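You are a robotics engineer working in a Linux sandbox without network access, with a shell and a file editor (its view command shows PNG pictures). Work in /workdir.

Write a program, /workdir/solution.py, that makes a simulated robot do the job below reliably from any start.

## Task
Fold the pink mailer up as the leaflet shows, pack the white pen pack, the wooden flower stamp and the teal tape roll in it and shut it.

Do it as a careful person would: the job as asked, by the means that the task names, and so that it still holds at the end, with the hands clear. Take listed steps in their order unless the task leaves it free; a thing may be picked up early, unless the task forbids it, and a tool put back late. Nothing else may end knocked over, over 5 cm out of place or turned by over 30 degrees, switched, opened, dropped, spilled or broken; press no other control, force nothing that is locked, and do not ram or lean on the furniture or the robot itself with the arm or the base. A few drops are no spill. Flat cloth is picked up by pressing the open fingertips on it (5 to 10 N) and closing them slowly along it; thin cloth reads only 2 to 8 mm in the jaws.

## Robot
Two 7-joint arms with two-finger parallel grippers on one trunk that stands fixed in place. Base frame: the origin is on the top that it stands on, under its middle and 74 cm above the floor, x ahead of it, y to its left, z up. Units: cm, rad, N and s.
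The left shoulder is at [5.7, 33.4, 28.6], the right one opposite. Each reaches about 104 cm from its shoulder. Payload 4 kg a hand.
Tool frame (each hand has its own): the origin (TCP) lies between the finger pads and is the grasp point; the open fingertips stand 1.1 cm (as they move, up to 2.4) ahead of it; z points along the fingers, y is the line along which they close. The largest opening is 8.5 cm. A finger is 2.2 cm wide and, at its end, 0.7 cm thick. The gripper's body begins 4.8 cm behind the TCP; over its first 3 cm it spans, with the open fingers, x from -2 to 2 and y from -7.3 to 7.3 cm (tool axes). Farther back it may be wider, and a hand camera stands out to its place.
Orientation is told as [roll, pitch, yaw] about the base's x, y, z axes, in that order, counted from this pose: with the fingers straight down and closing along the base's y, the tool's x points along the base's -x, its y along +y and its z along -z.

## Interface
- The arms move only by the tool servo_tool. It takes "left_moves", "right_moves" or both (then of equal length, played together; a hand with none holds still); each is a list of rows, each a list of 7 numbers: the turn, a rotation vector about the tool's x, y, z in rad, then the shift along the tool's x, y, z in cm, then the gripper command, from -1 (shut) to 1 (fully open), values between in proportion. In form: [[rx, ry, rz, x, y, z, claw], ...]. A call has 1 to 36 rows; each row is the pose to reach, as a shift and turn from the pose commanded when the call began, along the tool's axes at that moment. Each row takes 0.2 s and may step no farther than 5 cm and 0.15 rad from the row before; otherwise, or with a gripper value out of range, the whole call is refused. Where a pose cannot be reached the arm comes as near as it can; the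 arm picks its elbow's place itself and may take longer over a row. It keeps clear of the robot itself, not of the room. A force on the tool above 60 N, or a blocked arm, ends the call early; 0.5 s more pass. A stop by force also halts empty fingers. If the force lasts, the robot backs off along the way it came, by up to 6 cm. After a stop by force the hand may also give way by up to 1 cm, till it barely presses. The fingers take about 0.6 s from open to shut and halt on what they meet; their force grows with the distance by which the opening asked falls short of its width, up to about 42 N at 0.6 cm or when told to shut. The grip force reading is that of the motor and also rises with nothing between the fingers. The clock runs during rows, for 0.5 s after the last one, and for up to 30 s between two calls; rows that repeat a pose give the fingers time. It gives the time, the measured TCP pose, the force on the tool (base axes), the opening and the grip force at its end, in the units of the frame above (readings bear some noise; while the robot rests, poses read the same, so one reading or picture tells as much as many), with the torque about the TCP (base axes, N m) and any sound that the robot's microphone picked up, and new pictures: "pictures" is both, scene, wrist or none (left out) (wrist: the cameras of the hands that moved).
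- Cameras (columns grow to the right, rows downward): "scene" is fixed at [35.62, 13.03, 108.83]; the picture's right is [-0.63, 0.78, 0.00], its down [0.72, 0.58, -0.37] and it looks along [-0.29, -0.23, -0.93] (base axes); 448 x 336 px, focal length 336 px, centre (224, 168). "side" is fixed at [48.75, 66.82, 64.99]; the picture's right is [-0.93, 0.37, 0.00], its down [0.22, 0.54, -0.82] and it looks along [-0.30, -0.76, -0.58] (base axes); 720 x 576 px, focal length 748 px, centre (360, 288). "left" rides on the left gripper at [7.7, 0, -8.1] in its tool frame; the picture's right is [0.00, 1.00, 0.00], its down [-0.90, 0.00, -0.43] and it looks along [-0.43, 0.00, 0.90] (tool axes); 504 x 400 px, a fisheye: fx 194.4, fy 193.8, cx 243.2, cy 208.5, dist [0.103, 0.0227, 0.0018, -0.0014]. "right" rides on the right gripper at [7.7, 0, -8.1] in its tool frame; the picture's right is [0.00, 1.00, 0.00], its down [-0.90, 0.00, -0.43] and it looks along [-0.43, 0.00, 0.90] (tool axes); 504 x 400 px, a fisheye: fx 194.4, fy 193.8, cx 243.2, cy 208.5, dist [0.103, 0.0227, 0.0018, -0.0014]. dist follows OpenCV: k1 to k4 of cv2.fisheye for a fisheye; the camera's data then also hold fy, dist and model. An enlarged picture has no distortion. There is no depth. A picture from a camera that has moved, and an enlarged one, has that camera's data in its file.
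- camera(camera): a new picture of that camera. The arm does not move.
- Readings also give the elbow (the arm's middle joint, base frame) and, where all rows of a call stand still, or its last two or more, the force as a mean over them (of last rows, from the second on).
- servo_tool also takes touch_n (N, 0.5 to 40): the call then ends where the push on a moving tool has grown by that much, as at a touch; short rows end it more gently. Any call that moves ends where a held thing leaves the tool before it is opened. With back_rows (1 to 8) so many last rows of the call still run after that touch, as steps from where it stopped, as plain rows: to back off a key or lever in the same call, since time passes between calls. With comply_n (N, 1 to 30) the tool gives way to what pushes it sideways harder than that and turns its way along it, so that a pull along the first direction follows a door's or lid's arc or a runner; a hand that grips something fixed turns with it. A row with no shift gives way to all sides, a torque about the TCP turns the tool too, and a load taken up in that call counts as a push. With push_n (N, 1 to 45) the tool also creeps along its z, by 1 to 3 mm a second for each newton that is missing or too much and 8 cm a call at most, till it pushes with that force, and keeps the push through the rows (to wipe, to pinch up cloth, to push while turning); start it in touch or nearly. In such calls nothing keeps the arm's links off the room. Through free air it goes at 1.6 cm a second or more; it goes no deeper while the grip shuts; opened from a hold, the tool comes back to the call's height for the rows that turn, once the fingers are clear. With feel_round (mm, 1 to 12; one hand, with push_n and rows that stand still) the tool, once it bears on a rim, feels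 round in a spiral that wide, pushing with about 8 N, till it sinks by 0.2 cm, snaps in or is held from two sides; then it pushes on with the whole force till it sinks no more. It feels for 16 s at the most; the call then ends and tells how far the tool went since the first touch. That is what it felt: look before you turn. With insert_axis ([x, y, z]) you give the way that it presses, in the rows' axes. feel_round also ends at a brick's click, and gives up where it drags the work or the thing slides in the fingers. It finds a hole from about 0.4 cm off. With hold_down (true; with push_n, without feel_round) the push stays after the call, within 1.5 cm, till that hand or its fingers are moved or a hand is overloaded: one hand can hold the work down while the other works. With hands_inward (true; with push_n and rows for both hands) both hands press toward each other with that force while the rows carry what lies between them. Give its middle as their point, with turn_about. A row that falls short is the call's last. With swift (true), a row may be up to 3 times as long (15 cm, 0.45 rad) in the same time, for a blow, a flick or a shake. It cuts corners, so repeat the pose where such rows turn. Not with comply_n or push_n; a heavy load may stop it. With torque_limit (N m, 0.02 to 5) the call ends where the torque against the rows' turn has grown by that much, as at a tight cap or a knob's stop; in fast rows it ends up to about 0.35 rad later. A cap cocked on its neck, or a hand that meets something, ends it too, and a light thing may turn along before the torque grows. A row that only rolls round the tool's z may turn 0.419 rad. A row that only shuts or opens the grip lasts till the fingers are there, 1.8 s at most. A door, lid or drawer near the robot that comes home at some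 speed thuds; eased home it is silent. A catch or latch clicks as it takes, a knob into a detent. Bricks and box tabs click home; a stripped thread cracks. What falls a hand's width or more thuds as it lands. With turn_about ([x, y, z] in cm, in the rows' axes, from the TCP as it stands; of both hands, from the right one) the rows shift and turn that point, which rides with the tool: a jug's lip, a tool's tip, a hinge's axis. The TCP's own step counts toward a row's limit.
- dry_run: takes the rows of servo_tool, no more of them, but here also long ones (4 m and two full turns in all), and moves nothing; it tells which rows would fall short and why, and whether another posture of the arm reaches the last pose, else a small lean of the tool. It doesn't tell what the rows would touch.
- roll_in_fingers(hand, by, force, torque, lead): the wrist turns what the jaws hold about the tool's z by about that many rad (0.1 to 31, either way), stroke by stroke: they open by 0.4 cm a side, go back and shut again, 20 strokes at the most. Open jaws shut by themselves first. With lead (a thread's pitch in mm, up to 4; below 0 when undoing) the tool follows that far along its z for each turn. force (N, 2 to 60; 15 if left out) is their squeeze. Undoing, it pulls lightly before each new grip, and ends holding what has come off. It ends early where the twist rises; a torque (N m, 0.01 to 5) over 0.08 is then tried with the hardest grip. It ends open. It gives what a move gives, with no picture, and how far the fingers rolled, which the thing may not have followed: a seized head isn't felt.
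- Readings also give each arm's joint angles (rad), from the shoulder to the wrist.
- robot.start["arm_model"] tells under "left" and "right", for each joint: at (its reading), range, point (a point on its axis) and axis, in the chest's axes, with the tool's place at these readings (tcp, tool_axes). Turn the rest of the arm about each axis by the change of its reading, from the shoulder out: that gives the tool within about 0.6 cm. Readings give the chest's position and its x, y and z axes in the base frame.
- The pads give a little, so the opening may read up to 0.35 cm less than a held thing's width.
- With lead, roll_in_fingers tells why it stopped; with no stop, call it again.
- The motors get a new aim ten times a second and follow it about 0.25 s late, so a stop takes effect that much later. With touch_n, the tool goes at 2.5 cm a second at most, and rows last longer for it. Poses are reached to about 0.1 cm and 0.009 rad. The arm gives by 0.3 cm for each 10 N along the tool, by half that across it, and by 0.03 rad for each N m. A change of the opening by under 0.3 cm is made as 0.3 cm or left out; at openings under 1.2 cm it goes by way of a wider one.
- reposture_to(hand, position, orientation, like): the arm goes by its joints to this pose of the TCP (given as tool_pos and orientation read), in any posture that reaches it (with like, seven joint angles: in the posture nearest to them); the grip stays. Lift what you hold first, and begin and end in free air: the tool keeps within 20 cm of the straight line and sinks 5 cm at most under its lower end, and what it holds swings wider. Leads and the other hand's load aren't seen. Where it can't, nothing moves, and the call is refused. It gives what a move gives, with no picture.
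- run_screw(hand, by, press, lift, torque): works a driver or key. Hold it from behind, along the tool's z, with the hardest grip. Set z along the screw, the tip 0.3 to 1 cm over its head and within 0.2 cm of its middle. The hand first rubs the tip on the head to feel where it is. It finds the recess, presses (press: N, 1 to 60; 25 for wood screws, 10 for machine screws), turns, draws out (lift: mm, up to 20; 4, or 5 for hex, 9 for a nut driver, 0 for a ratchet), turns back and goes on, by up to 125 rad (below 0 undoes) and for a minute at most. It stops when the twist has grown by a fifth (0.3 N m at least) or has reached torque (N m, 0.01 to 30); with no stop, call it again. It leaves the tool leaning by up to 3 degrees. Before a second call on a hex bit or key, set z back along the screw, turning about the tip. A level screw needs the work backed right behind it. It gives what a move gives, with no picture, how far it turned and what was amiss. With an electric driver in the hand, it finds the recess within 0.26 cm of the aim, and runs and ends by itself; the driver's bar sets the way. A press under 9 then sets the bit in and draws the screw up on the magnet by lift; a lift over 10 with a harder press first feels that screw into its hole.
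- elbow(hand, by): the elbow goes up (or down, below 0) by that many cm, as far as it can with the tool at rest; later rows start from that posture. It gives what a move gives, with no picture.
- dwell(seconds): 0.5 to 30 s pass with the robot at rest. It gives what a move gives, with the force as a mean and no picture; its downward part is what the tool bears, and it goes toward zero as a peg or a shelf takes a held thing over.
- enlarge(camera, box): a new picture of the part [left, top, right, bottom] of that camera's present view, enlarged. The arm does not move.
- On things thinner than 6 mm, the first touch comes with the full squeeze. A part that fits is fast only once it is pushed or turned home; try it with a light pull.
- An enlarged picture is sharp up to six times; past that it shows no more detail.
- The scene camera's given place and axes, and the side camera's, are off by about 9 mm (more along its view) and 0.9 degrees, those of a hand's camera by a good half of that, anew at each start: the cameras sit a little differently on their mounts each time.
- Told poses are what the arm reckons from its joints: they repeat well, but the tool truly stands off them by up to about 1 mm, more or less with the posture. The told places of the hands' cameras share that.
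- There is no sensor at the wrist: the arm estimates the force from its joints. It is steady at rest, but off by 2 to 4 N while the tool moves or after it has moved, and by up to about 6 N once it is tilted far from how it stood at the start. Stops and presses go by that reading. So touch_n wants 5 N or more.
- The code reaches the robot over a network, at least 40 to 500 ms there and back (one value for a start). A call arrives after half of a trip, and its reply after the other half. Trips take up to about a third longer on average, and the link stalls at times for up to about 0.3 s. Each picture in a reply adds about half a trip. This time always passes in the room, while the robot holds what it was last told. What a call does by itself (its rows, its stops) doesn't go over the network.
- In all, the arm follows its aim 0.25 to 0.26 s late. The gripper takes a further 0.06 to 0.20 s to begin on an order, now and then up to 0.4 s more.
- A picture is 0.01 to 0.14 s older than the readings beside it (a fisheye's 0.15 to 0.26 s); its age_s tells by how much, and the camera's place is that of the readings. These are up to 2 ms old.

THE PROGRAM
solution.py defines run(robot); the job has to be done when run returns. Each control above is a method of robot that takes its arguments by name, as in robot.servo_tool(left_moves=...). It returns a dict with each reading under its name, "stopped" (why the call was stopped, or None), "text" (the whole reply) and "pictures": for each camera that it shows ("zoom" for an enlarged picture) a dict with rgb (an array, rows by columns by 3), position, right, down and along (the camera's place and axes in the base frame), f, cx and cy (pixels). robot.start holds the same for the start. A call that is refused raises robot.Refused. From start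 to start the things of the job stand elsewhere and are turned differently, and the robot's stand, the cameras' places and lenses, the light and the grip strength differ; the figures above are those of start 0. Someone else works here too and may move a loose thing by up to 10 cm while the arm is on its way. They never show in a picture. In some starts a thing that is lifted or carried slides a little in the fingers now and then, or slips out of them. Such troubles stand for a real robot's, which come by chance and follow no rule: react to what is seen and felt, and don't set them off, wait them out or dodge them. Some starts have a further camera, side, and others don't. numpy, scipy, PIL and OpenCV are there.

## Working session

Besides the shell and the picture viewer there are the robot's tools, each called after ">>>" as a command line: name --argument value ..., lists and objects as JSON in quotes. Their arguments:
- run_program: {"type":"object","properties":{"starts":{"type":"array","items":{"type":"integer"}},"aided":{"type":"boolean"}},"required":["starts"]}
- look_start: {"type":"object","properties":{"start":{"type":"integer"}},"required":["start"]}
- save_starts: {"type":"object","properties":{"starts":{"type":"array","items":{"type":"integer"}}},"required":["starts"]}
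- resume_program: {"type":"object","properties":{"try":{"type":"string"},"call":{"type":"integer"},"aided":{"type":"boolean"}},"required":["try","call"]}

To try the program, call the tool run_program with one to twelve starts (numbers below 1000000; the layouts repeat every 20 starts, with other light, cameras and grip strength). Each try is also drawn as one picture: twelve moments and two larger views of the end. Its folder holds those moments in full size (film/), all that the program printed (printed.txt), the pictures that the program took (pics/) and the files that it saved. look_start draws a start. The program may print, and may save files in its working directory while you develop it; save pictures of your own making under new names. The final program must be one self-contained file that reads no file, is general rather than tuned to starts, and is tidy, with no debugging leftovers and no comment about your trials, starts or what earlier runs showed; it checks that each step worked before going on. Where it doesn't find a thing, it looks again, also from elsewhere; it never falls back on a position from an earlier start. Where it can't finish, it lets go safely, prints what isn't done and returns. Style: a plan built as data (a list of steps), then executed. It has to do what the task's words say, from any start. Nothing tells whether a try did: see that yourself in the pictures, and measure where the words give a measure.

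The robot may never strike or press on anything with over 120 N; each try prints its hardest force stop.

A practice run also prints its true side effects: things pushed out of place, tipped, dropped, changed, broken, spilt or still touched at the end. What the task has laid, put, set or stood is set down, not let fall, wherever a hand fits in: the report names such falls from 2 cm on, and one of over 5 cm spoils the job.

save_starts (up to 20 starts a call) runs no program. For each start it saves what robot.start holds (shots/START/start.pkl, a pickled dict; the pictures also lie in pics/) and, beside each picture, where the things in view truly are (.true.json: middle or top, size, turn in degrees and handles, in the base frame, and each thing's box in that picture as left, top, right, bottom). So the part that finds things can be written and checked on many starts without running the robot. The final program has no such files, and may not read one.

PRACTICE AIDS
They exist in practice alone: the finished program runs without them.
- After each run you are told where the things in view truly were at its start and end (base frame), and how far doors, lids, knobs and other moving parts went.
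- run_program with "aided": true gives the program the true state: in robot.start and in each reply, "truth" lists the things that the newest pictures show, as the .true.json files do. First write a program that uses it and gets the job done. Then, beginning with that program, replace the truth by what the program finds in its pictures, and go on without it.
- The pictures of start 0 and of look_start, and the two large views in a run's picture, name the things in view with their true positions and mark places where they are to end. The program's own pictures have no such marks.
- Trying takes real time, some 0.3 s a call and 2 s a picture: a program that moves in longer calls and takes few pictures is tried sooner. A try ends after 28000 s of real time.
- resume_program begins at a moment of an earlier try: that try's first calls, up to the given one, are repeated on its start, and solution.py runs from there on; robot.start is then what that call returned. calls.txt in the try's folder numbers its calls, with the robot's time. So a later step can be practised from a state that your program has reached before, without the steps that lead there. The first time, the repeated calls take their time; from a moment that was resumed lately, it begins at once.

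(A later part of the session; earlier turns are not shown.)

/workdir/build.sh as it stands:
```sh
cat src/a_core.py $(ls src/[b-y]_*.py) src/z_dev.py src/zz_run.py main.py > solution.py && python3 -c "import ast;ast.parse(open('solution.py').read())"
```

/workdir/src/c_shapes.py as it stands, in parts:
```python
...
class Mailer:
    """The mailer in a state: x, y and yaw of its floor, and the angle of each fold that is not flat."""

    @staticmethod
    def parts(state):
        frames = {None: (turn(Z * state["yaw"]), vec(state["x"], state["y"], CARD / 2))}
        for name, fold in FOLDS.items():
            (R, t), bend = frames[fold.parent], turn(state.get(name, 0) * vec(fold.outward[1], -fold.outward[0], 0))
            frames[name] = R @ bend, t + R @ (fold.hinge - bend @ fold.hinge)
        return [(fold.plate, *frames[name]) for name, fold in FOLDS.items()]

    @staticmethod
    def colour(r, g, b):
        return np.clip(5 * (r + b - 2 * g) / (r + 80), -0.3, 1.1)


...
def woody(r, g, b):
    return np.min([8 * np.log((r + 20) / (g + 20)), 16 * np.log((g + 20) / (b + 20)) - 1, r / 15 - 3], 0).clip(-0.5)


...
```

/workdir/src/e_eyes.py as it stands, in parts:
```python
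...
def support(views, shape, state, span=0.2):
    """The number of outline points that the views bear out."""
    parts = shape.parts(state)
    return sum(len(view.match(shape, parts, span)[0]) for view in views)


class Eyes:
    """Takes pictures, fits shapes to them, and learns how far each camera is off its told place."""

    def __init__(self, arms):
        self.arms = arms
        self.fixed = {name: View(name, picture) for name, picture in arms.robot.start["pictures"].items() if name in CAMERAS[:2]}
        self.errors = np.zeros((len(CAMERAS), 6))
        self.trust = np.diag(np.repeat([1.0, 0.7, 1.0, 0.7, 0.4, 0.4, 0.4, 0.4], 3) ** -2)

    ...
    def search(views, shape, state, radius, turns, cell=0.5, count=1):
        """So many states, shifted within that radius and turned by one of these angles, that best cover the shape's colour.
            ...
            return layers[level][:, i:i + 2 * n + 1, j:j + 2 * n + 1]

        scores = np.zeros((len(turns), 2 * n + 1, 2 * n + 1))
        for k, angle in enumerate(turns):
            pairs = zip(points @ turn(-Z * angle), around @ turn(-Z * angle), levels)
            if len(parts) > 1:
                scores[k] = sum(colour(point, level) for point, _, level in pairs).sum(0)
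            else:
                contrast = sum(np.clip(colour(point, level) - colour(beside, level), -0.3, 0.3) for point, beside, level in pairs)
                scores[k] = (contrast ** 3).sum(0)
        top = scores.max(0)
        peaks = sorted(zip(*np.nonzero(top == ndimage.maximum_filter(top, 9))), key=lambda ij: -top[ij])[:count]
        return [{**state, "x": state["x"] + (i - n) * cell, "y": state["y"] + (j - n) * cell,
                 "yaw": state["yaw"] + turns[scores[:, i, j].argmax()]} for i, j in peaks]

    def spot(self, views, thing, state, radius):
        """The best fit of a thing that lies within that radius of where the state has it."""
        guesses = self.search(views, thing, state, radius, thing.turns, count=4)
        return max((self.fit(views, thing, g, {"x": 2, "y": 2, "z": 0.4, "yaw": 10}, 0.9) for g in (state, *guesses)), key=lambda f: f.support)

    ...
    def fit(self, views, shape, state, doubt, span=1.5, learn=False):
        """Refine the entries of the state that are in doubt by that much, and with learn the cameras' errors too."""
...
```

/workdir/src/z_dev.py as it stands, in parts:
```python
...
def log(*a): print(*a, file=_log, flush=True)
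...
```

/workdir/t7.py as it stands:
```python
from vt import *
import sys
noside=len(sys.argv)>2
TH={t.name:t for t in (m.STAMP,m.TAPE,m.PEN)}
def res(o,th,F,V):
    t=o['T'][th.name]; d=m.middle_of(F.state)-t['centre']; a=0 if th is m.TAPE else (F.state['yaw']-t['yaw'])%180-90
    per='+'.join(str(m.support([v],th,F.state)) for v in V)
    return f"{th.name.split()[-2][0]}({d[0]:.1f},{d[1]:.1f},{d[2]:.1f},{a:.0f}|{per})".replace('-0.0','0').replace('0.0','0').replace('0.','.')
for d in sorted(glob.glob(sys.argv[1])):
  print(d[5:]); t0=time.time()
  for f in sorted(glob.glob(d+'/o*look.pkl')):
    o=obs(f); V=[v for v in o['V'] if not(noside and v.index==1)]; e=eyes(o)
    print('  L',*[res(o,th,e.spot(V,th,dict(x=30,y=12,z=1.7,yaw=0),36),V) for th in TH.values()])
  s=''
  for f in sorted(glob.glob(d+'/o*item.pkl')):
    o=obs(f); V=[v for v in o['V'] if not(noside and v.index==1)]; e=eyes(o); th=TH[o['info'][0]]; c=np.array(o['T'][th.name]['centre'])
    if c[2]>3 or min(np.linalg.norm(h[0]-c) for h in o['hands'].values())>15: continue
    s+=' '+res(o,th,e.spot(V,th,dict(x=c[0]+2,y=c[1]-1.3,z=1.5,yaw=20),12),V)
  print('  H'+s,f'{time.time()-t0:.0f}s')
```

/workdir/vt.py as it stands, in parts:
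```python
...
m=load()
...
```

```bash
cd /workdir; cat t6.py; cat sum.sh last.sh show.sh; cat k1.py fake.py; ls runs | tail -30
```

```text
from vt import *
rows=[]
for f in ('runs/057_start217','runs/057_start205','runs/057_start200'):
  for k,i in (('look',0),('item',1)):
    o=obs(sorted(glob.glob(f+f'/o*{k}.pkl'))[i]); c=np.array(o['T'][m.STAMP.name]['centre']); r=[]
    for v in o['V']:
        q=v.project(c); h=int(9*v.picture['f']/np.linalg.norm(c-v.eye)); q=np.clip(q,0,v.picture['rgb'].shape[1::-1])
        g=np.dstack([np.clip((v.map(m.STAMP)[0])/3.5*255,0,255).astype(np.uint8)]*3)
        for im in (v.picture['rgb'],g): r.append(cv2.resize(cv2.getRectSubPix(im,(2*h,2*h),tuple(map(float,q))),(230,230),interpolation=cv2.INTER_NEAREST))
    rows.append(np.hstack(r))
save(rows)
date; for d in runs/$1*; do echo "$d $(grep '^==' $d/log.txt | tail -1) $(grep real $d/log.txt | cut -c1-9)"; grep -e FAIL -e RETRY $d/log.txt | cut -c1-230; done
date; for d in $(ls -d runs/* | tail -${1:-1}); do echo $d; cat $d/log.txt | cut -c1-${2:-220}; tail -5 $d/printed.txt | cut -c1-300; done
sh last.sh 1 ${3:-200}; d=$(ls -d runs/* | tail -1); python3 mont.py ${1:-3} ${2:-500} $d/pics/*zoom.png 2>/dev/null || python3 -c "
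from PIL import Image; Image.open('$d/film.png').convert('RGB').resize((1000,800)).save('v/m.png')"
from fake import *
from collections import defaultdict
m=load()
def f(j):
    j.arms.robot.picking=True
    for what,a,*args in m.PLAN[:int(sys.argv[1])]: a(j,*args)
D=defaultdict(dict); T=[]
for n in sys.argv[2:]:
    r=trial(m,int(n),f,quiet=True); T.append(round(r.t))
    for (w,k),(v,t) in r.notes.items():
        if 'reposture' not in k and (v<.5 or 'wall' in k or 'joint' in k): key=(w.split(':')[0],k); D[key][n]=min(round(float(v),1),D[key].get(n,99))
print(T)
for k,d in D.items(): print(k, d if len(d)<7 else f'{len(d)} starts min {min(d.values())} at {min(d,key=d.get)}')
"""Kinematic stand-in for the robot: reach, joint limits and clearances."""
import pickle, sys, json, glob, traceback, numpy as np, cv2
from scipy.spatial.transform import Rotation
DOWN = np.diag([-1., 1, -1])
rod = lambda v: cv2.Rodrigues(np.asarray(v, float))[0]
def line(a, b, r, name, step=1.5):
    a, b = np.array(a, float), np.array(b, float); n = int(np.linalg.norm(b - a) / step) + 1
    return [(name, a + (b - a) * t, r) for t in np.linspace(0, 1, n + 1)]
FIX = line((0,0,0),(0,0,2),5,'polebase') + line((-8,0,8),(3.5,0,8),2.6,'plate') + line((-.8,0,9),(-14,0,75),2.5,'pole',3)
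class Fake:
    class Refused(Exception): pass
    def __init__(s, n, margin=1.0):
        st = pickle.load(open(f'shots/{n}/start.pkl', 'rb')); s.model = st['arm_model']; s.chest = np.array(st['chest position'])
        s.truth = {}
        for f in glob.glob(f'shots/{n}/pics/*.true.json'):
            t = json.load(open(f)); t = t['things'] if isinstance(t, dict) else t
            s.truth.update({x['name']: x for x in t})
        if 'order board' not in s.truth: a, b = s.truth['white pen pack'], s.truth['teal tape roll']; s.truth['order board'] = {'name': 'order board', 'yaw': a['yaw'], 'centre': list(.6 * np.array(a['centre']) + .4 * np.array(b['centre']) - (0, .6, 0)), 'size': [13, 33, .9]}
        s.q = {h: np.array(st[h + '_joint angles']) for h in ('left', 'right')}; s.gap = {h: 8.5 for h in s.q}; s.t = 0; s.margin = margin
        s.cmd = {h: s.fk(h, s.q[h])[:2] for h in s.q}; s.start = {**st, **s.reply()}; s.notes = {}; s.diag = n % 20 in (2, 12, 15, 18); s.calls = 0; s.extra = None
    def fk(s, h, q):
        m = s.model[h]; R, t = np.eye(3), s.chest.copy(); P, A = [], []
        for p, a, d in zip(np.array(m['point']), np.array(m['axis']), q - m['at']):
            P.append(R @ p + t); A.append(R @ a); r = rod(a * d); t = t + R @ (p - r @ p); R = R @ r
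        return R @ m['tcp'] + t, R @ np.array(m['tool_axes']).T, np.array(P), np.array(A)
    def ik(s, h, p, R, q):
        lim = np.array(s.model[h]['range'])
        for _ in range(25):
            p0, R0, P, A = s.fk(h, q); e = np.r_[(p - p0) / 30, Rotation.from_matrix(R @ R0.T).as_rotvec()]
            if np.abs(e).max() < 3e-4: break
            J = np.vstack([np.cross(A, p0 - P).T / 30, A.T]); d = J.T @ np.linalg.solve(J @ J.T + 1e-4 * np.eye(6), e)
            stuck = ((q <= lim[:, 0]) & (d < 0)) | ((q >= lim[:, 1]) & (d > 0))
            if stuck.any(): J[:, stuck] = 0; d = J.T @ np.linalg.solve(J @ J.T + 1e-3 * np.eye(6), e)
            q = np.clip(q + d * min(1, .2 / np.abs(d).max()), lim[:, 0], lim[:, 1])
        return q, np.abs(e).max() * 30
    def balls(s, h):
        p, R, P, A = s.fk(h, s.q[h]); g = s.gap[h] / 2; tip = np.interp(s.gap[h], [0, 4, 8.5], [2.4, 2.2, 1.1]); L = []
        for k in (1, -1):
            L += line((0, k * (g + .3), tip - .8), (0, k * (g + 1.2), -2.5), .9, 'finger') + line((0, k * (g * .7 + 1.8), -2.8), (0, k * (4.7 + g * .25), -6.2), 1.6, 'knuckle')
        L += line((0, 0, -8.3), (0, 0, -12), 3.75, 'body') + line((0, 0, -14), (0, 0, -31), 4.5, 'body', 2.5) + [('camera', np.array([8.2, 0, -10.1]), 2.1), ('box', np.array([-3.3, 0, -10.6]), 2.)] + line((6.3, -3, -18), (6.3, 3, -18), 2.2, 'white')
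        L = [(n, p + R @ c, r) for n, c, r in L]
        return L + line(P[5], P[3], 4.5, 'forearm', 3) + line(P[3], P[1], 4.7, 'upper', 3)
    def note(s, key, v):
        st = [f for f in traceback.extract_stack() if f.filename.endswith('solution.py') and f.name not in ('run', 'main', 'go', 'move', 'call', '_dev_call', '_dev_move', 'g', 'travel', 'go_home', 'rise', 'slide', 'hold', 'release', '<lambda>', 'execute', 'attempt', 'steps', 'approach', 'press', 'withdraw')]
        k = (' '.join(f'{f.name}:{f.lineno}' for f in st[-2:]), key)
        if k not in s.notes or v < s.notes[k][0]: s.notes[k] = (v, s.t)
    def check(s, moved):
        B = {h: s.balls(h) for h in s.q}
        def pair(a, b, ta, tb):
            d = np.linalg.norm(np.array([x[1] for x in a])[:, None] - np.array([x[1] for x in b]), axis=2) - np.array([x[2] for x in a])[:, None] - np.array([x[2] for x in b])
            i, k = np.unravel_index(d.argmin(), d.shape)
            if d[i, k] < s.margin: s.note(f'{ta}.{a[i][0]}~{tb}.{b[k][0]}', d[i, k])
        pair(B['left'], B['right'], 'L', 'R')
        for h in moved:
            H = h[0].upper(); pair(B[h], FIX, H, '')
            hand = [b for b in B[h] if b[0] not in ('forearm', 'upper')]
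            pair(hand, line((6, 33, 0), (6, 33, 28), 4.8, 'base', 3) + line((6, -33, 0), (6, -33, 28), 4.8, 'base', 3) + [b for b in B[h] if b[0] == 'upper'], H, '')
            lim = np.array(s.model[h]['range']); room = np.degrees(np.minimum(s.q[h] - lim[:, 0], lim[:, 1] - s.q[h]))
            for i in np.flatnonzero(room < [8, 8, 8, 1.5, 8, 5, 8]): s.note(f'{H} joint{i + 1}', room[i])
            bd = s.truth['order board']; M = rod([0, 0, -np.radians(bd['yaw'])])
            for n, c, r in hand:
                on = c[0] < (49 + .81 * c[1] if s.diag else 38)
                if n != 'finger' and on and c[2] - r < .5: s.note(f'{H}.{n}~table', c[2] - r)
                e = np.abs(M @ (c - np.r_[bd['centre'][:2], 0])) - np.r_[np.array(bd['size'][:2]) / 2 - 1.5, 2.8]; d = np.linalg.norm(np.maximum(e, 0)) - r
                if d < .5 and not getattr(s, 'picking', False): s.note(f'{H}.{n}~board', d)
            w = min((c[1] + 72 + c[0]) * .707 - r if s.diag else c[1] + 72 - r for n, c, r in B[h])
            if w < 6: s.note(f'{H}~wall', w)
            if s.extra: s.extra(s, H, hand)
    def reply(s, text=''):
        r = {'time_s': s.t, 'stopped': None, 'text': text, 'truth': list(s.truth.values()), 'chest position': s.chest}
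        for h in s.q:
            p, R, P, A = s.fk(h, s.q[h])
            r.update({h + '_tool_pos': p, h + '_orientation': Rotation.from_matrix(R @ DOWN).as_euler('xyz'), h + '_gripper_width': s.gap[h], h + '_wrist_force': [0, 0, 0], h + '_elbow': P[3], h + '_joint angles': s.q[h], h + '_grip_force': 0})
        return r
    def servo_tool(s, **kw):
        hands = [h for h in s.q if h + '_moves' in kw]; c0 = dict(s.cmd); s.calls += 1
        for i in range(len(kw[hands[0] + '_moves'])):
            for h in hands:
                row = np.array(kw[h + '_moves'][i]); p, R = c0[h]; s.cmd[h] = (p + R @ row[3:6], R @ rod(row[:3])); s.gap[h] = (row[6] + 1) * 4.25
                s.q[h], e = s.ik(h, *s.cmd[h], s.q[h])
                if e > .2: s.note(f'{h} REACH', -e)
            s.t += .2; s.check(hands)
        s.t += 1.0
        return s.reply()
    def reposture_to(s, hand, position, orientation, like):
        s.cmd[hand] = (np.array(position), Rotation.from_euler('xyz', orientation).as_matrix() @ DOWN)
        s.q[hand], e = s.ik(hand, *s.cmd[hand], np.array(like)); s.t += 9; s.check([hand]); s.note(f'{hand} reposture', 0)
        if e > .2: s.note(f'{hand} REACH', -e)
        return s.reply()
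    def dwell(s, seconds): s.t += seconds + .5; return s.reply()
    def camera(s, **k): return s.reply()
def load():
    import importlib.util
    sp = importlib.util.spec_from_file_location('solution', 'solution.py'); m = importlib.util.module_from_spec(sp); sp.loader.exec_module(m)
    m.zoom = m.peek = m.snap = lambda *a, **k: None; m.Dev.verbose = False
    return m
def trial(m, n, fn, quiet=False, place=None):
    r = Fake(n); m.Dev.upd(r.start); j = m.Job(r); m.Dev.job = j; j.state.update(zip(('x', 'y', 'yaw'), m.Dev.box() if place is None else place))
    def observe(expected=(), **k):
        j.state.update(dict(expected))
        if ('back ear', 1) in dict(expected): j.state['back'] = 78
    j.observe = observe; j.eyes.look = lambda *a, **k: []; m.Dev.keep = False; m.require = lambda *a: None
    fn(j)
    if not quiet:
        print(f'start {n}: {r.t:.0f}s {r.calls} calls', sum('reposture' in k for w, k in r.notes), 'rep')
        for (w, k), (v, t) in r.notes.items():
            if 'reposture' not in k: print(f'  {t:4.0f} {w} {k} {v:.1f}')
    return r
053_start1
053_start12
053_start14
053_start15
053_start17
053_start2
053_start3
053_start8
053_start9
054_start0
054_start14
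054_start2
054_start9
055_start200
055_start201
055_start202
055_start203
055_start204
055_start205
055_start212
055_start215
055_start217
055_start218
056_start202
057_start200
057_start203
057_start205
057_start212
057_start217
057_start218
```

```bash
cd /workdir && time python3 t7.py 'runs/05[467]_start[29]*'
```

```text
054_start2
  H 0s
054_start9
  H f(.2,-.1,0,-1|11+23+35+31) f(.2,-.1,.1,-0|35+0+31+23) t(.2,-.1,.1,0|24+21+23+0) t(.1,0,0,0|24+0+19+7) p(.3,-.1,-.1,-1|64+44+47+67) p(.1,0,-.8,-0|14+17+2+63) 1s
056_start202
  L f(-.1,-.1,.2,-0|32+33+32+32) t(.3,-.2,.3,0|24+19+14+3) p(0,-.1,0,-0|20+78+78+16)
  L f(-.1,-.3,.3,-1|32+32+27+27) t(.1,-.2,.1,0|24+18+24+3) p(0,-.2,.1,-0|74+78+75+18)
  H f(-.1,-.2,.5,-1|17+24+21+25) t(0,-.1,.1,0|18+22+24+3) t(.3,-.2,.4,0|17+20+14+17) t(-.1,-.2,.1,0|19+22+21+24) p(.1,-.2,0,-0|64+63+76+18) 2s
057_start200
  L f(.1,-.2,.1,1|21+28+17+32) t(.1,-.1,.3,0|3+21+16+13) p(.1,-.3,.1,-0|74+23+27+37)
  L f(.1,-.2,.2,0|34+33+5+21) t(.1,-.1,.4,0|24+21+18+21) p(.1,-.3,0,0|74+24+7+40)
  H f(.2,-.6,.1,0|0+29+11+8) t(.1,-.3,.2,0|6+23+13+15) t(.2,-.3,.2,0|9+17+8+16) 3s
057_start203
  L f(.4,.2,.4,0|0+21+31+18) t(0,.1,-.1,0|0+11+24+0) p(.1,0,-.1,1|53+78+75+0)
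  L f(-.1,0,.1,0|31+26+12+25) t(.1,.1,0,0|24+11+24+0) p(.1,0,-.1,1|76+78+42+0)
  H f(0,-.1,-.1,0|0+20+29+34) t(.1,-.1,-.1,0|7+2+24+24) t(0,-.1,-.1,0|0+8+24+24) p(.1,0,-.3,0|12+73+63+78) 3s
057_start205
  L f(-.1,-.1,-.1,-0|23+33+31+2) t(.2,-.1,.1,0|19+23+24+21) p(.1,-.1,0,-0|76+40+75+0)
  L f(0,-.1,0,0|34+29+15+0) t(0,-.1,.3,0|24+24+24+22) p(.1,-.1,0,-0|77+64+0+0)
  H f(-.4,-.2,-.3,-1|3+12+32+35) t(-.2,-.2,-.1,0|0+20+24+24) t(-.5,-.1,-.3,0|0+7+24+23) p(.2,-.1,0,-0|24+47+68+72) 2s
057_start212
  L f(-.1,.1,.2,1|33+31+33+24) t(-.3,0,0,0|15+20+24+2) p(-.2,0,0,0|75+78+15+0)
  L f(-.2,0,0,1|31+22+31+19) t(-.3,0,-.2,0|18+22+23+0) p(-.2,0,0,1|75+78+76+0)
  H f(-.1,0,0,0|26+23+32+22) t(-.1,0,-.1,0|20+2+15+2) t(-.2,0,.1,0|20+17+20+1) p(-.2,0,-.1,1|70+78+77+0) 3s
057_start217
  L f(0,-.8,-.2,-0|17+24+18+5) t(.1,-.2,-.2,0|13+15+22+0) p(.2,-.1,.1,-0|74+78+73+0)
  L f(.2,-.2,.6,-1|33+33+9+0) t(.1,-.2,-.1,0|24+17+17+0) p(.2,-.1,.1,-0|76+78+69+0)
  H f(-4.4,-2.2,-1.5,90|13+7+15+13) t(0,-.3,-.1,0|0+22+19+0) t(.2,-.1,.1,0|10+22+16+0) p(.2,-.1,.1,-0|55+71+71+48) 2s
057_start218
  L f(-.1,-.1,0,0|33+28+33+4) t(-.1,-.2,0,0|24+20+24+0) p(-.1,-.1,0,0|75+78+30+24)
  L f(17.1,-7.7,-.8,90|26+10+21+16) t(-.4,-.1,-.3,0|0+21+24+0) p(-.1,-.1,.1,0|41+78+77+23)
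  H f(-.2,-.1,-.1,0|7+23+34+1) t(-.1,-.1,.2,0|24+11+23+0) t(-.2,-.1,0,0|10+18+15+3) p(-.1,-.1,-.1,0|28+78+78+20) 3s
real	0m19.169s
user	0m16.312s
sys	0m0.309s
```

```bash
cd /workdir && sed -i "s#('runs/057_start217','runs/057_start205','runs/057_start200')#('runs/057_start217','runs/057_start218','runs/057_start200')#" t6.py && python3 t6.py
```

```text
(no output)
```

View /workdir/v/m.png

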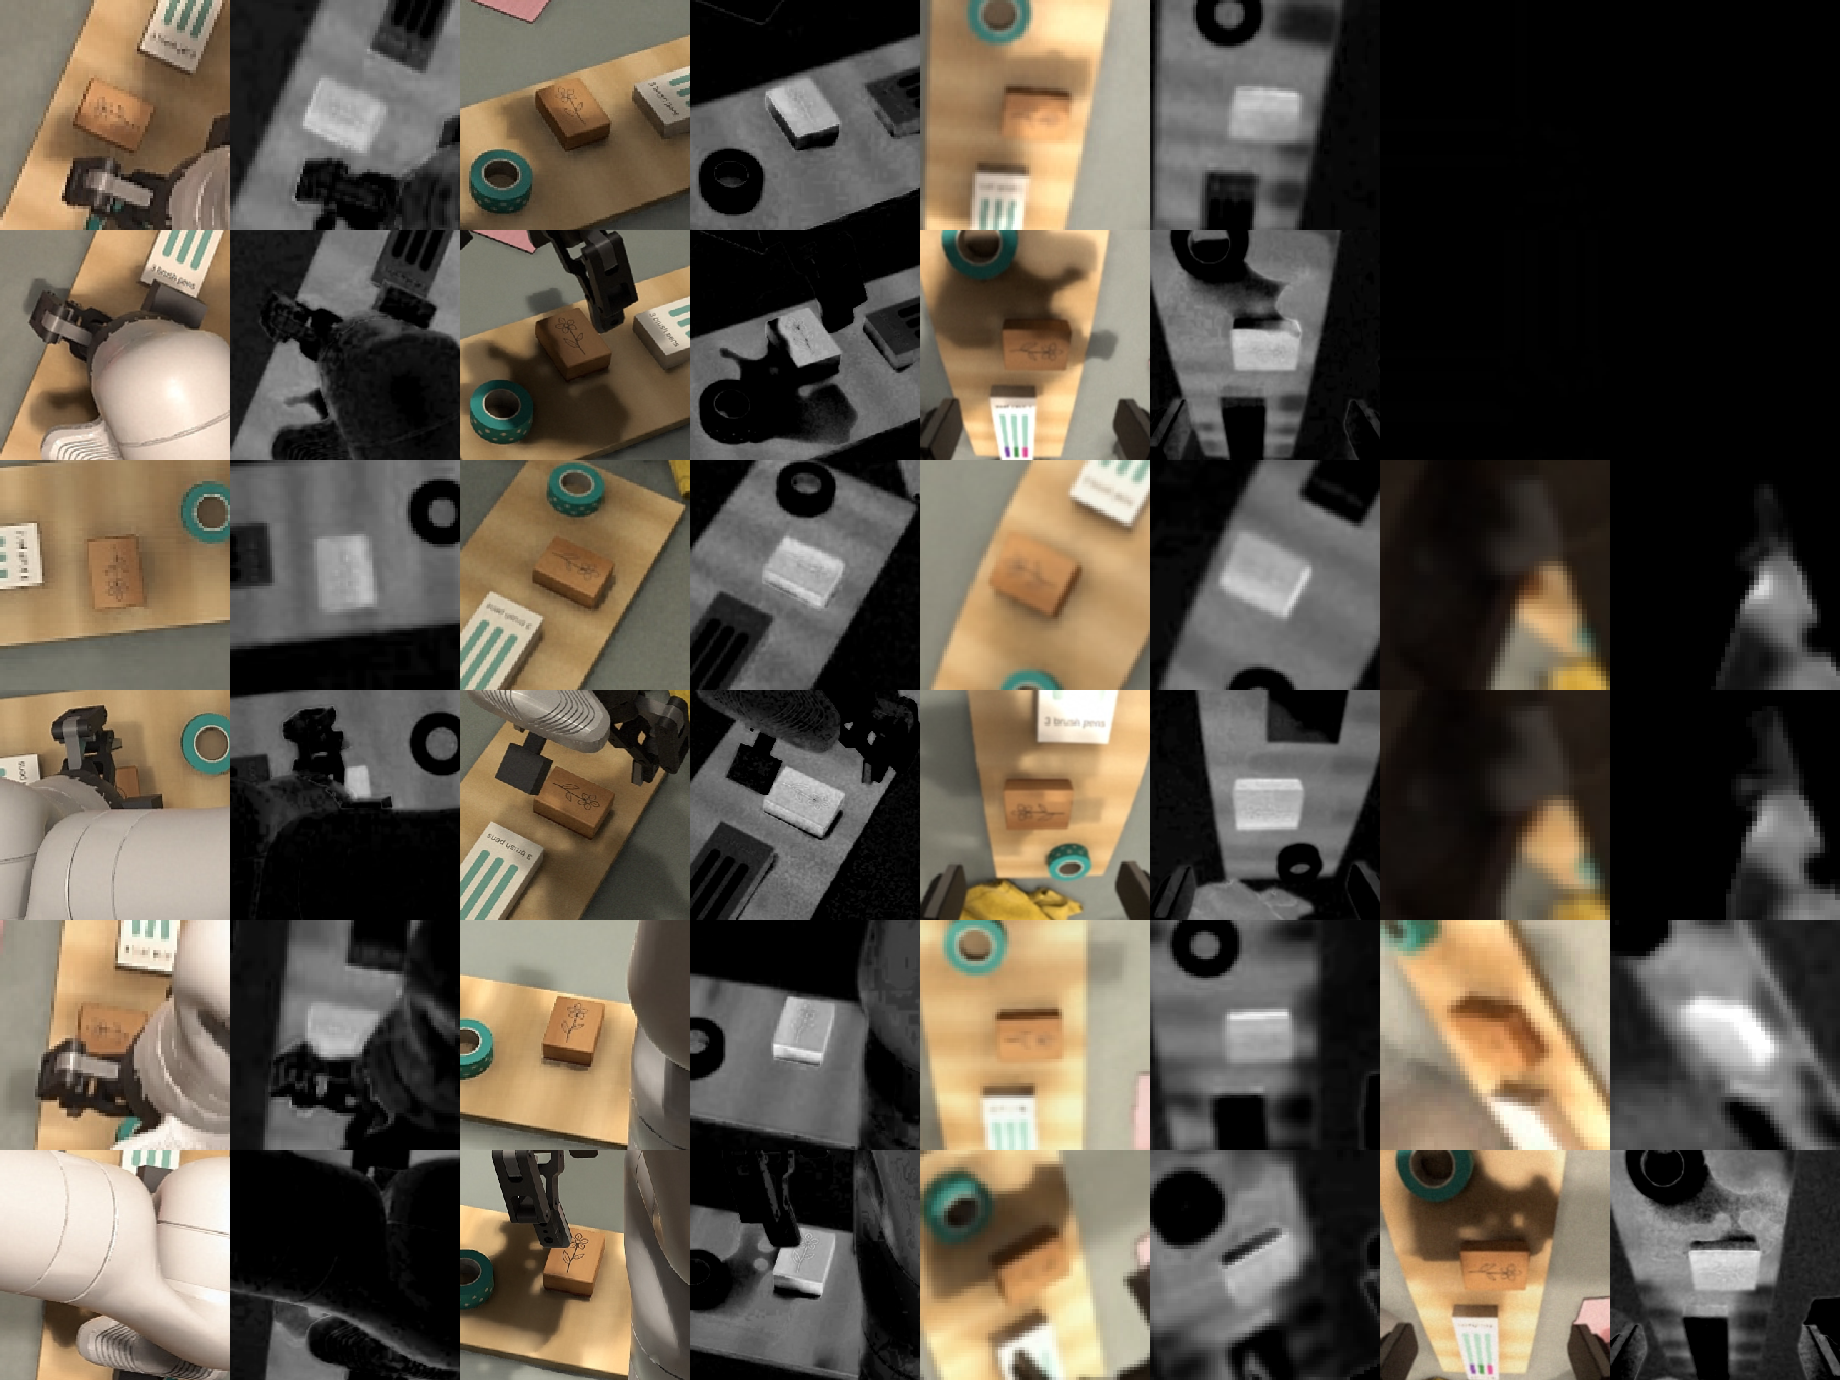

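```bash
cd /workdir && cat t5.py | head -30; python3 - <<'E'
import re
s=open('src/c_shapes.py').read()
s=s.replace("""    return np.min([8 * np.log((r + 20) / (g + 20)), 16 * np.log((g + 20) / (b + 20)) - 1, r / 15 - 3], 0).clip(-0.5)
""","""    red, yellow = np.log((r + 12) / (g + 12)), np.log((g + 12) / (b + 12))
    return np.min([3.3 * red, 6.6 * yellow - 0.3, (r - b) / 22 - 0.2], 0).clip(0, 1.15) ** 3
""")
open('src/c_shapes.py','w').write(s)
E
: > main.py; sh build.sh; sed -i 's#/3.5\*255#/1.5*255#' t6.py; python3 t6.py; python3 t7.py 'runs/05[467]_start[29]*'
```

```text
from vt import *
rows=[]
fs=sorted(glob.glob('runs/054_start9/o*item.pkl')); tiles=[]
for i,f in enumerate(fs):
    o=obs(f); h=2 if i<8 else 3
    v=[v for v in o['V'] if v.index==h][0]; tiles.append(cv2.resize(v.picture['rgb'],(480,380)))
save([np.hstack(tiles[i:i+4]) for i in range(0,12,4)])
ns=sorted(int(x.split('/')[1]) for x in glob.glob('shots/*')); D={}
for n in ns:
    T=truth(n); S=pickle.load(open(f'shots/{n}/start.pkl','rb')); P=S['pictures']
    for cam in m.CAMERAS:
        v=m.View(cam,P[cam]); im=P[cam]['rgb'].astype(np.float32)
        seen={x['name'] for x in (lambda t:t['things'] if isinstance(t,dict) else t)(json.load(open(glob.glob(f'shots/{n}/pics/*{cam}.true.json')[0])))}
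        if not {'wooden flower stamp','white pen pack','teal tape roll'}<=seen: continue
        def col(name,pts):
            t=T[name]; p=np.array(t['centre'])+np.array(pts)@m.turn(m.Z*(t['yaw']+90)).T
            c=np.median(m.sample(im,v.project(p)[None])[0],0)+5; return np.log(c[0]/c[1]),np.log(c[2]/c[1]),c[1]
        g=lambda a,b,z:[(x,y,z) for x in np.linspace(-a,a,7) for y in np.linspace(-b,b,7)]
        ring=lambda r,z:[(r*m.cos(a),r*m.sin(a),z) for a in range(0,360,10)]
        r=dict(stamp=col('wooden flower stamp',g(1.6,1,.9)),board=col('teal tape roll',ring(4,-.8)),pen=col('white pen pack',g(6.5,1.5,.85)),tape=col('teal tape roll',ring(1.8,.8)),pink=col('pink mailer',g(8,8,0)),table=col('wooden flower stamp',[(x,y,-1.8) for x in (-13,13) for y in range(-8,8)]))
        r['s-b']=np.subtract(r['stamp'],r['board'])
        for k in r: D.setdefault((k,cam in m.HANDS),[]).append(r[k])
for k in sorted(D): print(k,len(D[k]),*[np.percentile(np.array(D[k])[:,i],[5,50,95]).round(2) for i in range(3)])
054_start2
  H 0s
054_start9
  H f(.2,-.1,-.1,-0|11+33+31+31) f(.2,-.1,.3,-1|34+0+30+20) t(.2,-.1,.1,0|24+21+23+0) t(.1,0,0,0|24+0+19+7) p(.3,-.1,-.1,-1|64+44+47+67) p(.1,0,-.8,-0|14+17+2+63) 1s
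056_start202
  L f(-.1,-.1,.2,-0|32+32+28+29) t(.3,-.2,.3,0|24+19+14+3) p(0,-.1,0,-0|20+78+78+16)
  L f(0,0,.2,-0|32+32+19+32) t(.1,-.2,.1,0|24+18+24+3) p(0,-.2,.1,-0|74+78+75+18)
  H f(0,-.2,0,-1|21+36+33+33) t(0,-.1,.1,0|18+22+24+3) t(.3,-.2,.4,0|17+20+14+17) t(-.1,-.2,.1,0|19+22+21+24) p(.1,-.2,0,-0|64+63+76+18) 2s
057_start200
  L f(.1,-.3,0,1|22+34+16+31) t(.1,-.1,.3,0|3+21+16+13) p(.1,-.3,.1,-0|74+23+27+37)
  L f(.1,-.3,.1,-1|33+35+5+16) t(.1,-.1,.4,0|24+21+18+21) p(.1,-.3,0,0|74+24+7+40)
  H f(.2,-.1,.2,1|0+21+23+28) t(.1,-.3,.2,0|6+23+13+15) t(.2,-.3,.2,0|9+17+8+16) 2s
057_start203
  L f(-.7,.5,.1,-89|0+15+14+14) t(0,.1,-.1,0|0+11+24+0) p(.1,0,-.1,1|53+78+75+0)
  L f(-.1,0,.1,0|32+34+12+21) t(.1,.1,0,0|24+11+24+0) p(.1,0,-.1,1|76+78+42+0)
  H f(.1,-.1,-.2,0|0+36+31+36) t(.1,-.1,-.1,0|7+2+24+24) t(0,-.1,-.1,0|0+8+24+24) p(.1,0,-.3,0|12+73+63+78) 2s
057_start205
  L f(-.1,-.1,.1,1|17+34+14+9) t(.2,-.1,.1,0|19+23+24+21) p(.1,-.1,0,-0|76+40+75+0)
  L f(0,-.2,.2,-1|25+31+11+10) t(0,-.1,.3,0|24+24+24+22) p(.1,-.1,0,-0|77+64+0+0)
  H f(-.7,-.3,-.2,74|0+5+18+5) t(-.2,-.2,-.1,0|0+20+24+24) t(-.5,-.1,-.3,0|0+7+24+23) p(.2,-.1,0,-0|24+47+68+72) 2s
057_start212
  L f(-.1,0,0,0|31+34+33+25) t(-.3,0,0,0|15+20+24+2) p(-.2,0,0,0|75+78+15+0)
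  L f(-.2,0,-.1,0|33+33+31+21) t(-.3,0,-.2,0|18+22+23+0) p(-.2,0,0,1|75+78+76+0)
  H f(0,.3,0,-66|8+4+6+14) t(-.1,0,-.1,0|20+2+15+2) t(-.2,0,.1,0|20+17+20+1) p(-.2,0,-.1,1|70+78+77+0) 2s
057_start217
  L f(.1,0,-.1,0|35+28+30+8) t(.1,-.2,-.2,0|13+15+22+0) p(.2,-.1,.1,-0|74+78+73+0)
  L f(.2,-.1,0,-1|32+32+12+8) t(.1,-.2,-.1,0|24+17+17+0) p(.2,-.1,.1,-0|76+78+69+0)
  H f(-.1,-.1,-.1,1|0+16+34+0) t(0,-.3,-.1,0|0+22+19+0) t(.2,-.1,.1,0|10+22+16+0) p(.2,-.1,.1,-0|55+71+71+48) 2s
057_start218
  L f(-.1,-.1,0,-0|31+32+30+7) t(-.1,-.2,0,0|24+20+24+0) p(-.1,-.1,0,0|75+78+30+24)
  L f(-.2,-.1,-.1,-1|6+32+31+7) t(-.4,-.1,-.3,0|0+21+24+0) p(-.1,-.1,.1,0|41+78+77+23)
  H f(-.2,-.1,-.2,1|7+33+34+4) t(-.1,-.1,.2,0|24+11+23+0) t(-.2,-.1,0,0|10+18+15+3) p(-.1,-.1,-.1,0|28+78+78+20) 2s
```

View /workdir/v/m.png

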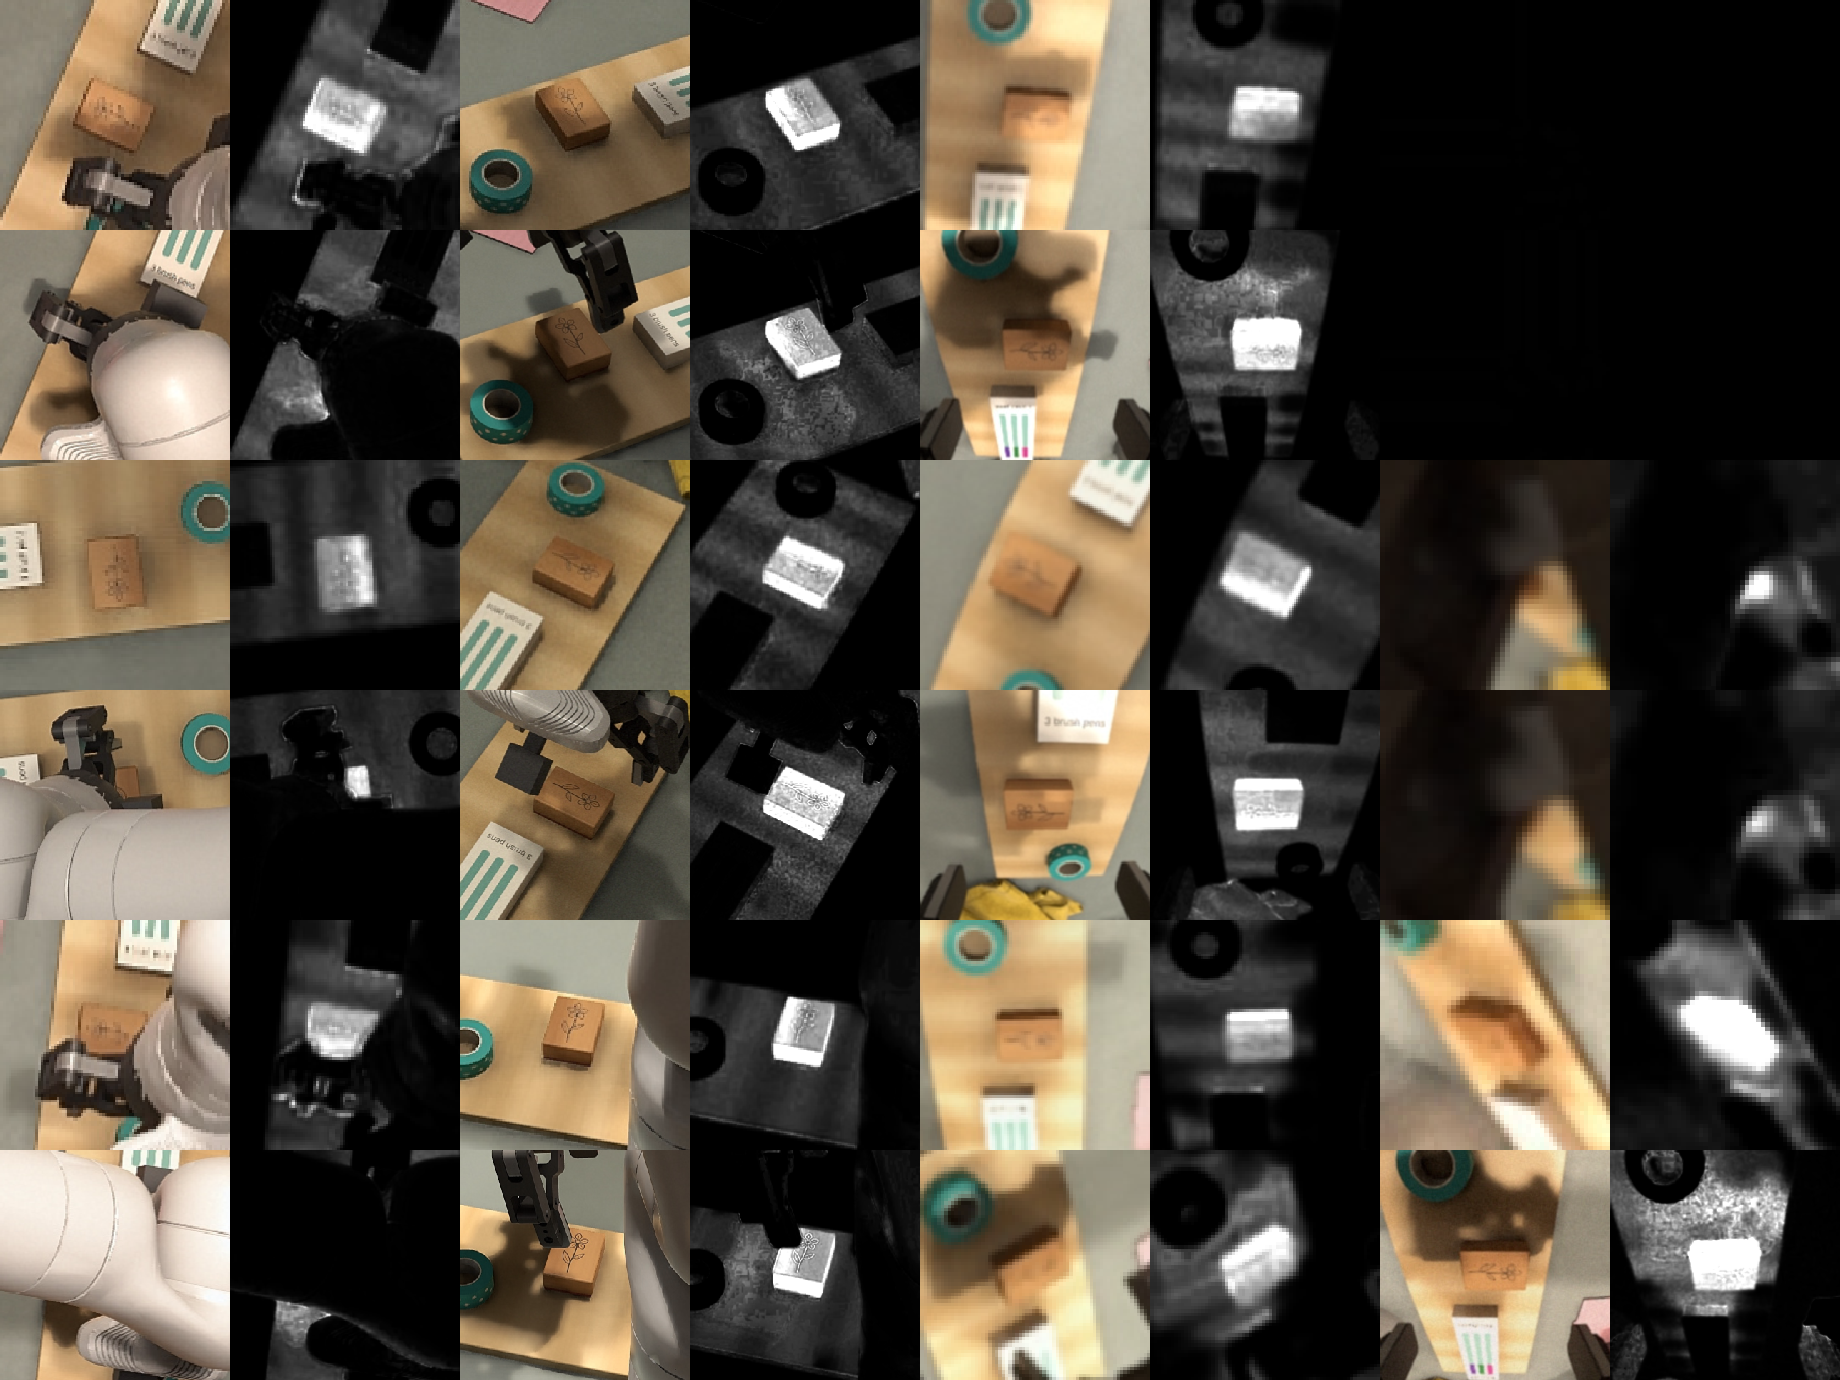

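```bash
cd /workdir && python3 - <<'E'
s=open('src/c_shapes.py').read()
s=s.replace(".clip(0, 1.15) ** 3",".clip(0, 1.25) ** 3").replace("(r + 12) / (g + 12)","(r + 15) / (g + 15)").replace("(g + 12) / (b + 12)","(g + 15) / (b + 15)")
open('src/c_shapes.py','w').write(s)
s=open('src/e_eyes.py').read()
s=s.replace("np.clip(colour(point, level) - colour(beside, level), -0.3, 0.3)","np.tanh(2.5 * (colour(point, level) - colour(beside, level)))")
a=s.index("        guesses = self.search(views, thing"); b=s.index("    @staticmethod\n    def sweep")
s=s[:a]+'''        def best_of(guesses):
            fits = [self.fit(views, thing, guess, {"x": 2, "y": 2, "z": 0.3, "yaw": 10}, 0.9) for guess in guesses]
            return max(fits, key=lambda fit: certainty(views, thing, fit.state))

        rough = best_of([state, *self.search(views, thing, state, radius, thing.turns, count=4)]).state
        return best_of({**rough, "yaw": rough["yaw"] + angle} for angle in (0, 45, 90, 135)).state

'''+s[b:]
s=s.replace('''class Eyes:''','''def certainty(views, thing, state):
    """Roughly the number of views that bear out a thing's whole outline."""
    return sum((support([view], thing, state) / len(thing.plate.edge)) ** 2 for view in views)


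class Eyes:''')
open('src/e_eyes.py','w').write(s)
s=open('t7.py').read()
s=s.replace("F.state","F").replace("|{per})","|{m.certainty(V,th,F):.1f})")
open('t7.py','w').write(s)
E
sh build.sh; python3 t7.py 'runs/05[467]_start[29]*' > /tmp/a.txt & python3 t7.py 'runs/05[467]_start[29]*' 1 > /tmp/b.txt; wait; cat /tmp/a.txt /tmp/b.txt
```

```text
054_start2
  H 0s
054_start9
  H f(.2,-.1,-.1,-0|2.3) f(.2,-.1,.3,-1|1.9) t(.2,-.1,.1,0|2.7) t(.1,0,-.1,0|1.6) p(.3,-.1,-.1,-1|2.1) p(.1,0,-.8,-0|.7) 2s
056_start202
  L f(-.1,-.1,.2,-0|2.5) t(.3,-.2,.3,0|2.0) p(0,-.1,0,-0|2.1)
  L f(0,0,.2,0|2.4) t(.1,-.2,.1,0|2.6) p(0,-.2,.1,-0|2.9)
  H f(0,-.2,0,-1|2.8) t(0,-.1,.1,0|2.4) t(.3,-.2,.4,0|1.9) t(-.1,-.2,.1,0|3.2) p(.1,-.2,0,-0|2.3) 4s
057_start200
  L f(.1,-.2,0,0|2.2) t(.3,-.6,-.3,0|.9) p(.1,-.3,0,-0|1.3)
  L f(.1,-.3,.1,-1|1.8) t(.1,-.1,.4,0|3.2) p(.1,-.3,.1,0|1.3)
  H f(.2,-.1,.2,1|1.2) t(.1,-.2,.2,0|1.6) t(.2,-.3,.2,0|1.1) 4s
057_start203
  L f(0,0,-.2,0|1.4) t(0,.1,-.1,0|1.2) p(.1,0,-.1,1|2.4)
  L f(-.1,0,.1,1|2.1) t(.1,.1,0,0|2.2) p(.1,0,-.1,1|2.2)
  H f(.1,-.1,-.2,0|2.6) t(.1,-.1,-.1,0|2.1) t(0,-.1,-.2,0|2.1) p(.1,0,-.3,0|2.6) 4s
057_start205
  L f(-.1,-.1,.1,0|1.3) t(.2,-.1,.1,0|3.3) p(.2,-.1,0,-0|2.1)
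  L f(0,-.2,.2,-1|1.2) t(0,-.1,.4,0|3.8) p(.1,-.1,0,-0|1.6)
  H f(-.2,-.1,-.2,-0|1.3) t(-.2,-.2,-.1,0|2.6) t(-.5,-.1,-.3,0|2.0) p(.2,-.1,0,-0|2.1) 4s
057_start212
  L f(-.1,0,0,0|2.8) t(-.3,0,0,0|2.1) p(-.2,0,0,0|2.0)
  L f(-.2,.1,-.1,0|2.6) t(-.4,0,-.2,0|2.2) p(-.2,0,0,1|2.9)
  H f(-.1,.1,.1,-1|2.2) t(-.1,0,-.1,0|1.1) t(-.2,0,.1,0|1.9) p(-.2,0,-.1,1|2.8) 4s
057_start217
  L f(.2,0,-.1,0|2.1) t(.1,-.2,-.2,0|1.6) p(.2,-.1,.1,-0|2.8)
  L f(.2,0,0,0|1.6) t(.1,-.2,-.1,0|1.9) p(.2,-.1,.1,-0|2.7)
  H f(-.1,-.1,-.1,1|1.0) t(0,-.3,-.1,0|1.5) t(.2,-.1,.1,0|1.4) p(.2,-.1,.1,-0|2.5) 3s
057_start218
  L f(-.1,-.1,-.1,1|2.3) t(-.1,-.2,0,0|2.7) p(-.1,-.1,0,0|2.2)
  L f(-.2,-.1,-.2,-0|1.5) t(-.4,-.1,-.3,0|1.8) p(-.1,-.1,.1,0|2.3)
  H f(-.3,-.1,-.2,0|1.8) t(-.1,-.1,.2,0|2.1) t(-.2,-.1,.1,0|1.1) p(-.1,-.1,-.1,0|2.2) 4s
054_start2
  H 0s
054_start9
  H f(.1,0,-.2,0|1.6) f(.2,-.1,.3,-1|1.9) t(.1,-.1,-.1,0|1.8) t(.1,0,-.1,0|1.6) p(.2,0,-.5,-1|2.0) p(.1,0,-.7,-0|.7) 1s
056_start202
  L f(-.1,-.1,.3,-0|1.8) t(.3,-.1,.2,0|1.3) p(0,-.1,.1,-0|1.1)
  L f(0,0,.3,1|1.9) t(.1,-.1,-.4,0|2.0) p(.1,-.1,-.1,-0|2.0)
  H f(0,-.2,0,-1|1.9) t(.1,0,-.2,0|1.6) t(.3,-.1,.2,0|1.4) t(0,-.2,.1,0|2.3) p(.1,-.2,0,-0|1.7) 3s
057_start200
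  L f(-.2,.4,-.4,-1|1.7) t(.1,.1,.2,0|1.0) p(.1,-.3,0,-0|1.3)
  L f(0,-.2,.1,0|.9) t(-.1,0,-.2,0|2.1) p(.1,-.3,0,0|1.2)
  H f(-.4,0,-.4,1|1.6) t(-.1,0,-.4,0|1.9) t(-.5,0,-.4,0|1.0) 4s
057_start203
  L f(21.8,-3.6,-.1,81|.2) t(-.1,0,-.2,0|1.0) p(.1,0,.2,1|1.4)
  L f(-.1,-.1,-.1,2|1.0) t(-.2,0,-.2,0|2.0) p(.1,0,.2,1|1.2)
  H f(-.1,-.2,-.4,1|1.7) t(.1,-.1,-.1,0|2.1) t(-.1,-.1,-.3,0|2.0) p(.3,0,.1,0|1.6) 3s
057_start205
  L f(-.2,0,.1,1|.4) t(0,0,.1,0|2.6) p(.1,-.1,-.1,-0|1.9)
  L f(-.1,-.2,.2,-1|.5) t(0,0,.3,0|2.8) p(.1,-.1,0,-0|1.0)
  H f(-.6,-.2,-.5,-1|1.6) t(-.3,-.1,-.2,0|2.0) t(-.5,-.1,-.4,0|1.9) p(-.1,-.1,-.1,-0|1.8) 3s
057_start212
  L f(0,.2,-.1,-1|2.0) t(-.1,0,-.2,0|1.3) p(-.2,0,-.1,0|1.0)
  L f(-.1,.3,-.2,0|2.1) t(0,.4,0,0|1.2) p(-.1,0,-.1,1|1.9)
  H f(0,0,-.2,-0|1.4) t(-.1,0,-.1,0|1.1) t(0,0,-.1,0|1.1) p(-.1,0,-.2,1|1.8) 4s
057_start217
  L f(.1,0,-.1,-0|1.6) t(0,.1,-.2,0|1.3) p(.2,-.1,.2,-0|1.8)
  L f(2.5,-23.5,-.3,-86|.4) t(.2,-.2,-.1,0|1.5) p(.1,0,-.3,-0|1.7)
  H f(-.3,0,-.5,1|.9) t(-.1,-.1,-.5,0|1.0) t(.2,0,0,0|.5) p(.1,0,-.3,-1|2.1) 3s
057_start218
  L f(-.1,-.1,-.1,-0|1.6) t(-.1,-.1,-.2,0|2.0) p(-.1,-.1,-.2,0|1.2)
  L f(-.2,.1,-.2,-1|.8) t(-.5,.2,0,0|.6) p(-.1,-.1,.1,0|1.4)
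  H f(-.2,-.1,-.3,1|.9) t(-.1,-.1,-.1,0|1.6) t(0,-.1,0,0|.7) p(-.1,-.2,-.1,0|1.2) 3s
```

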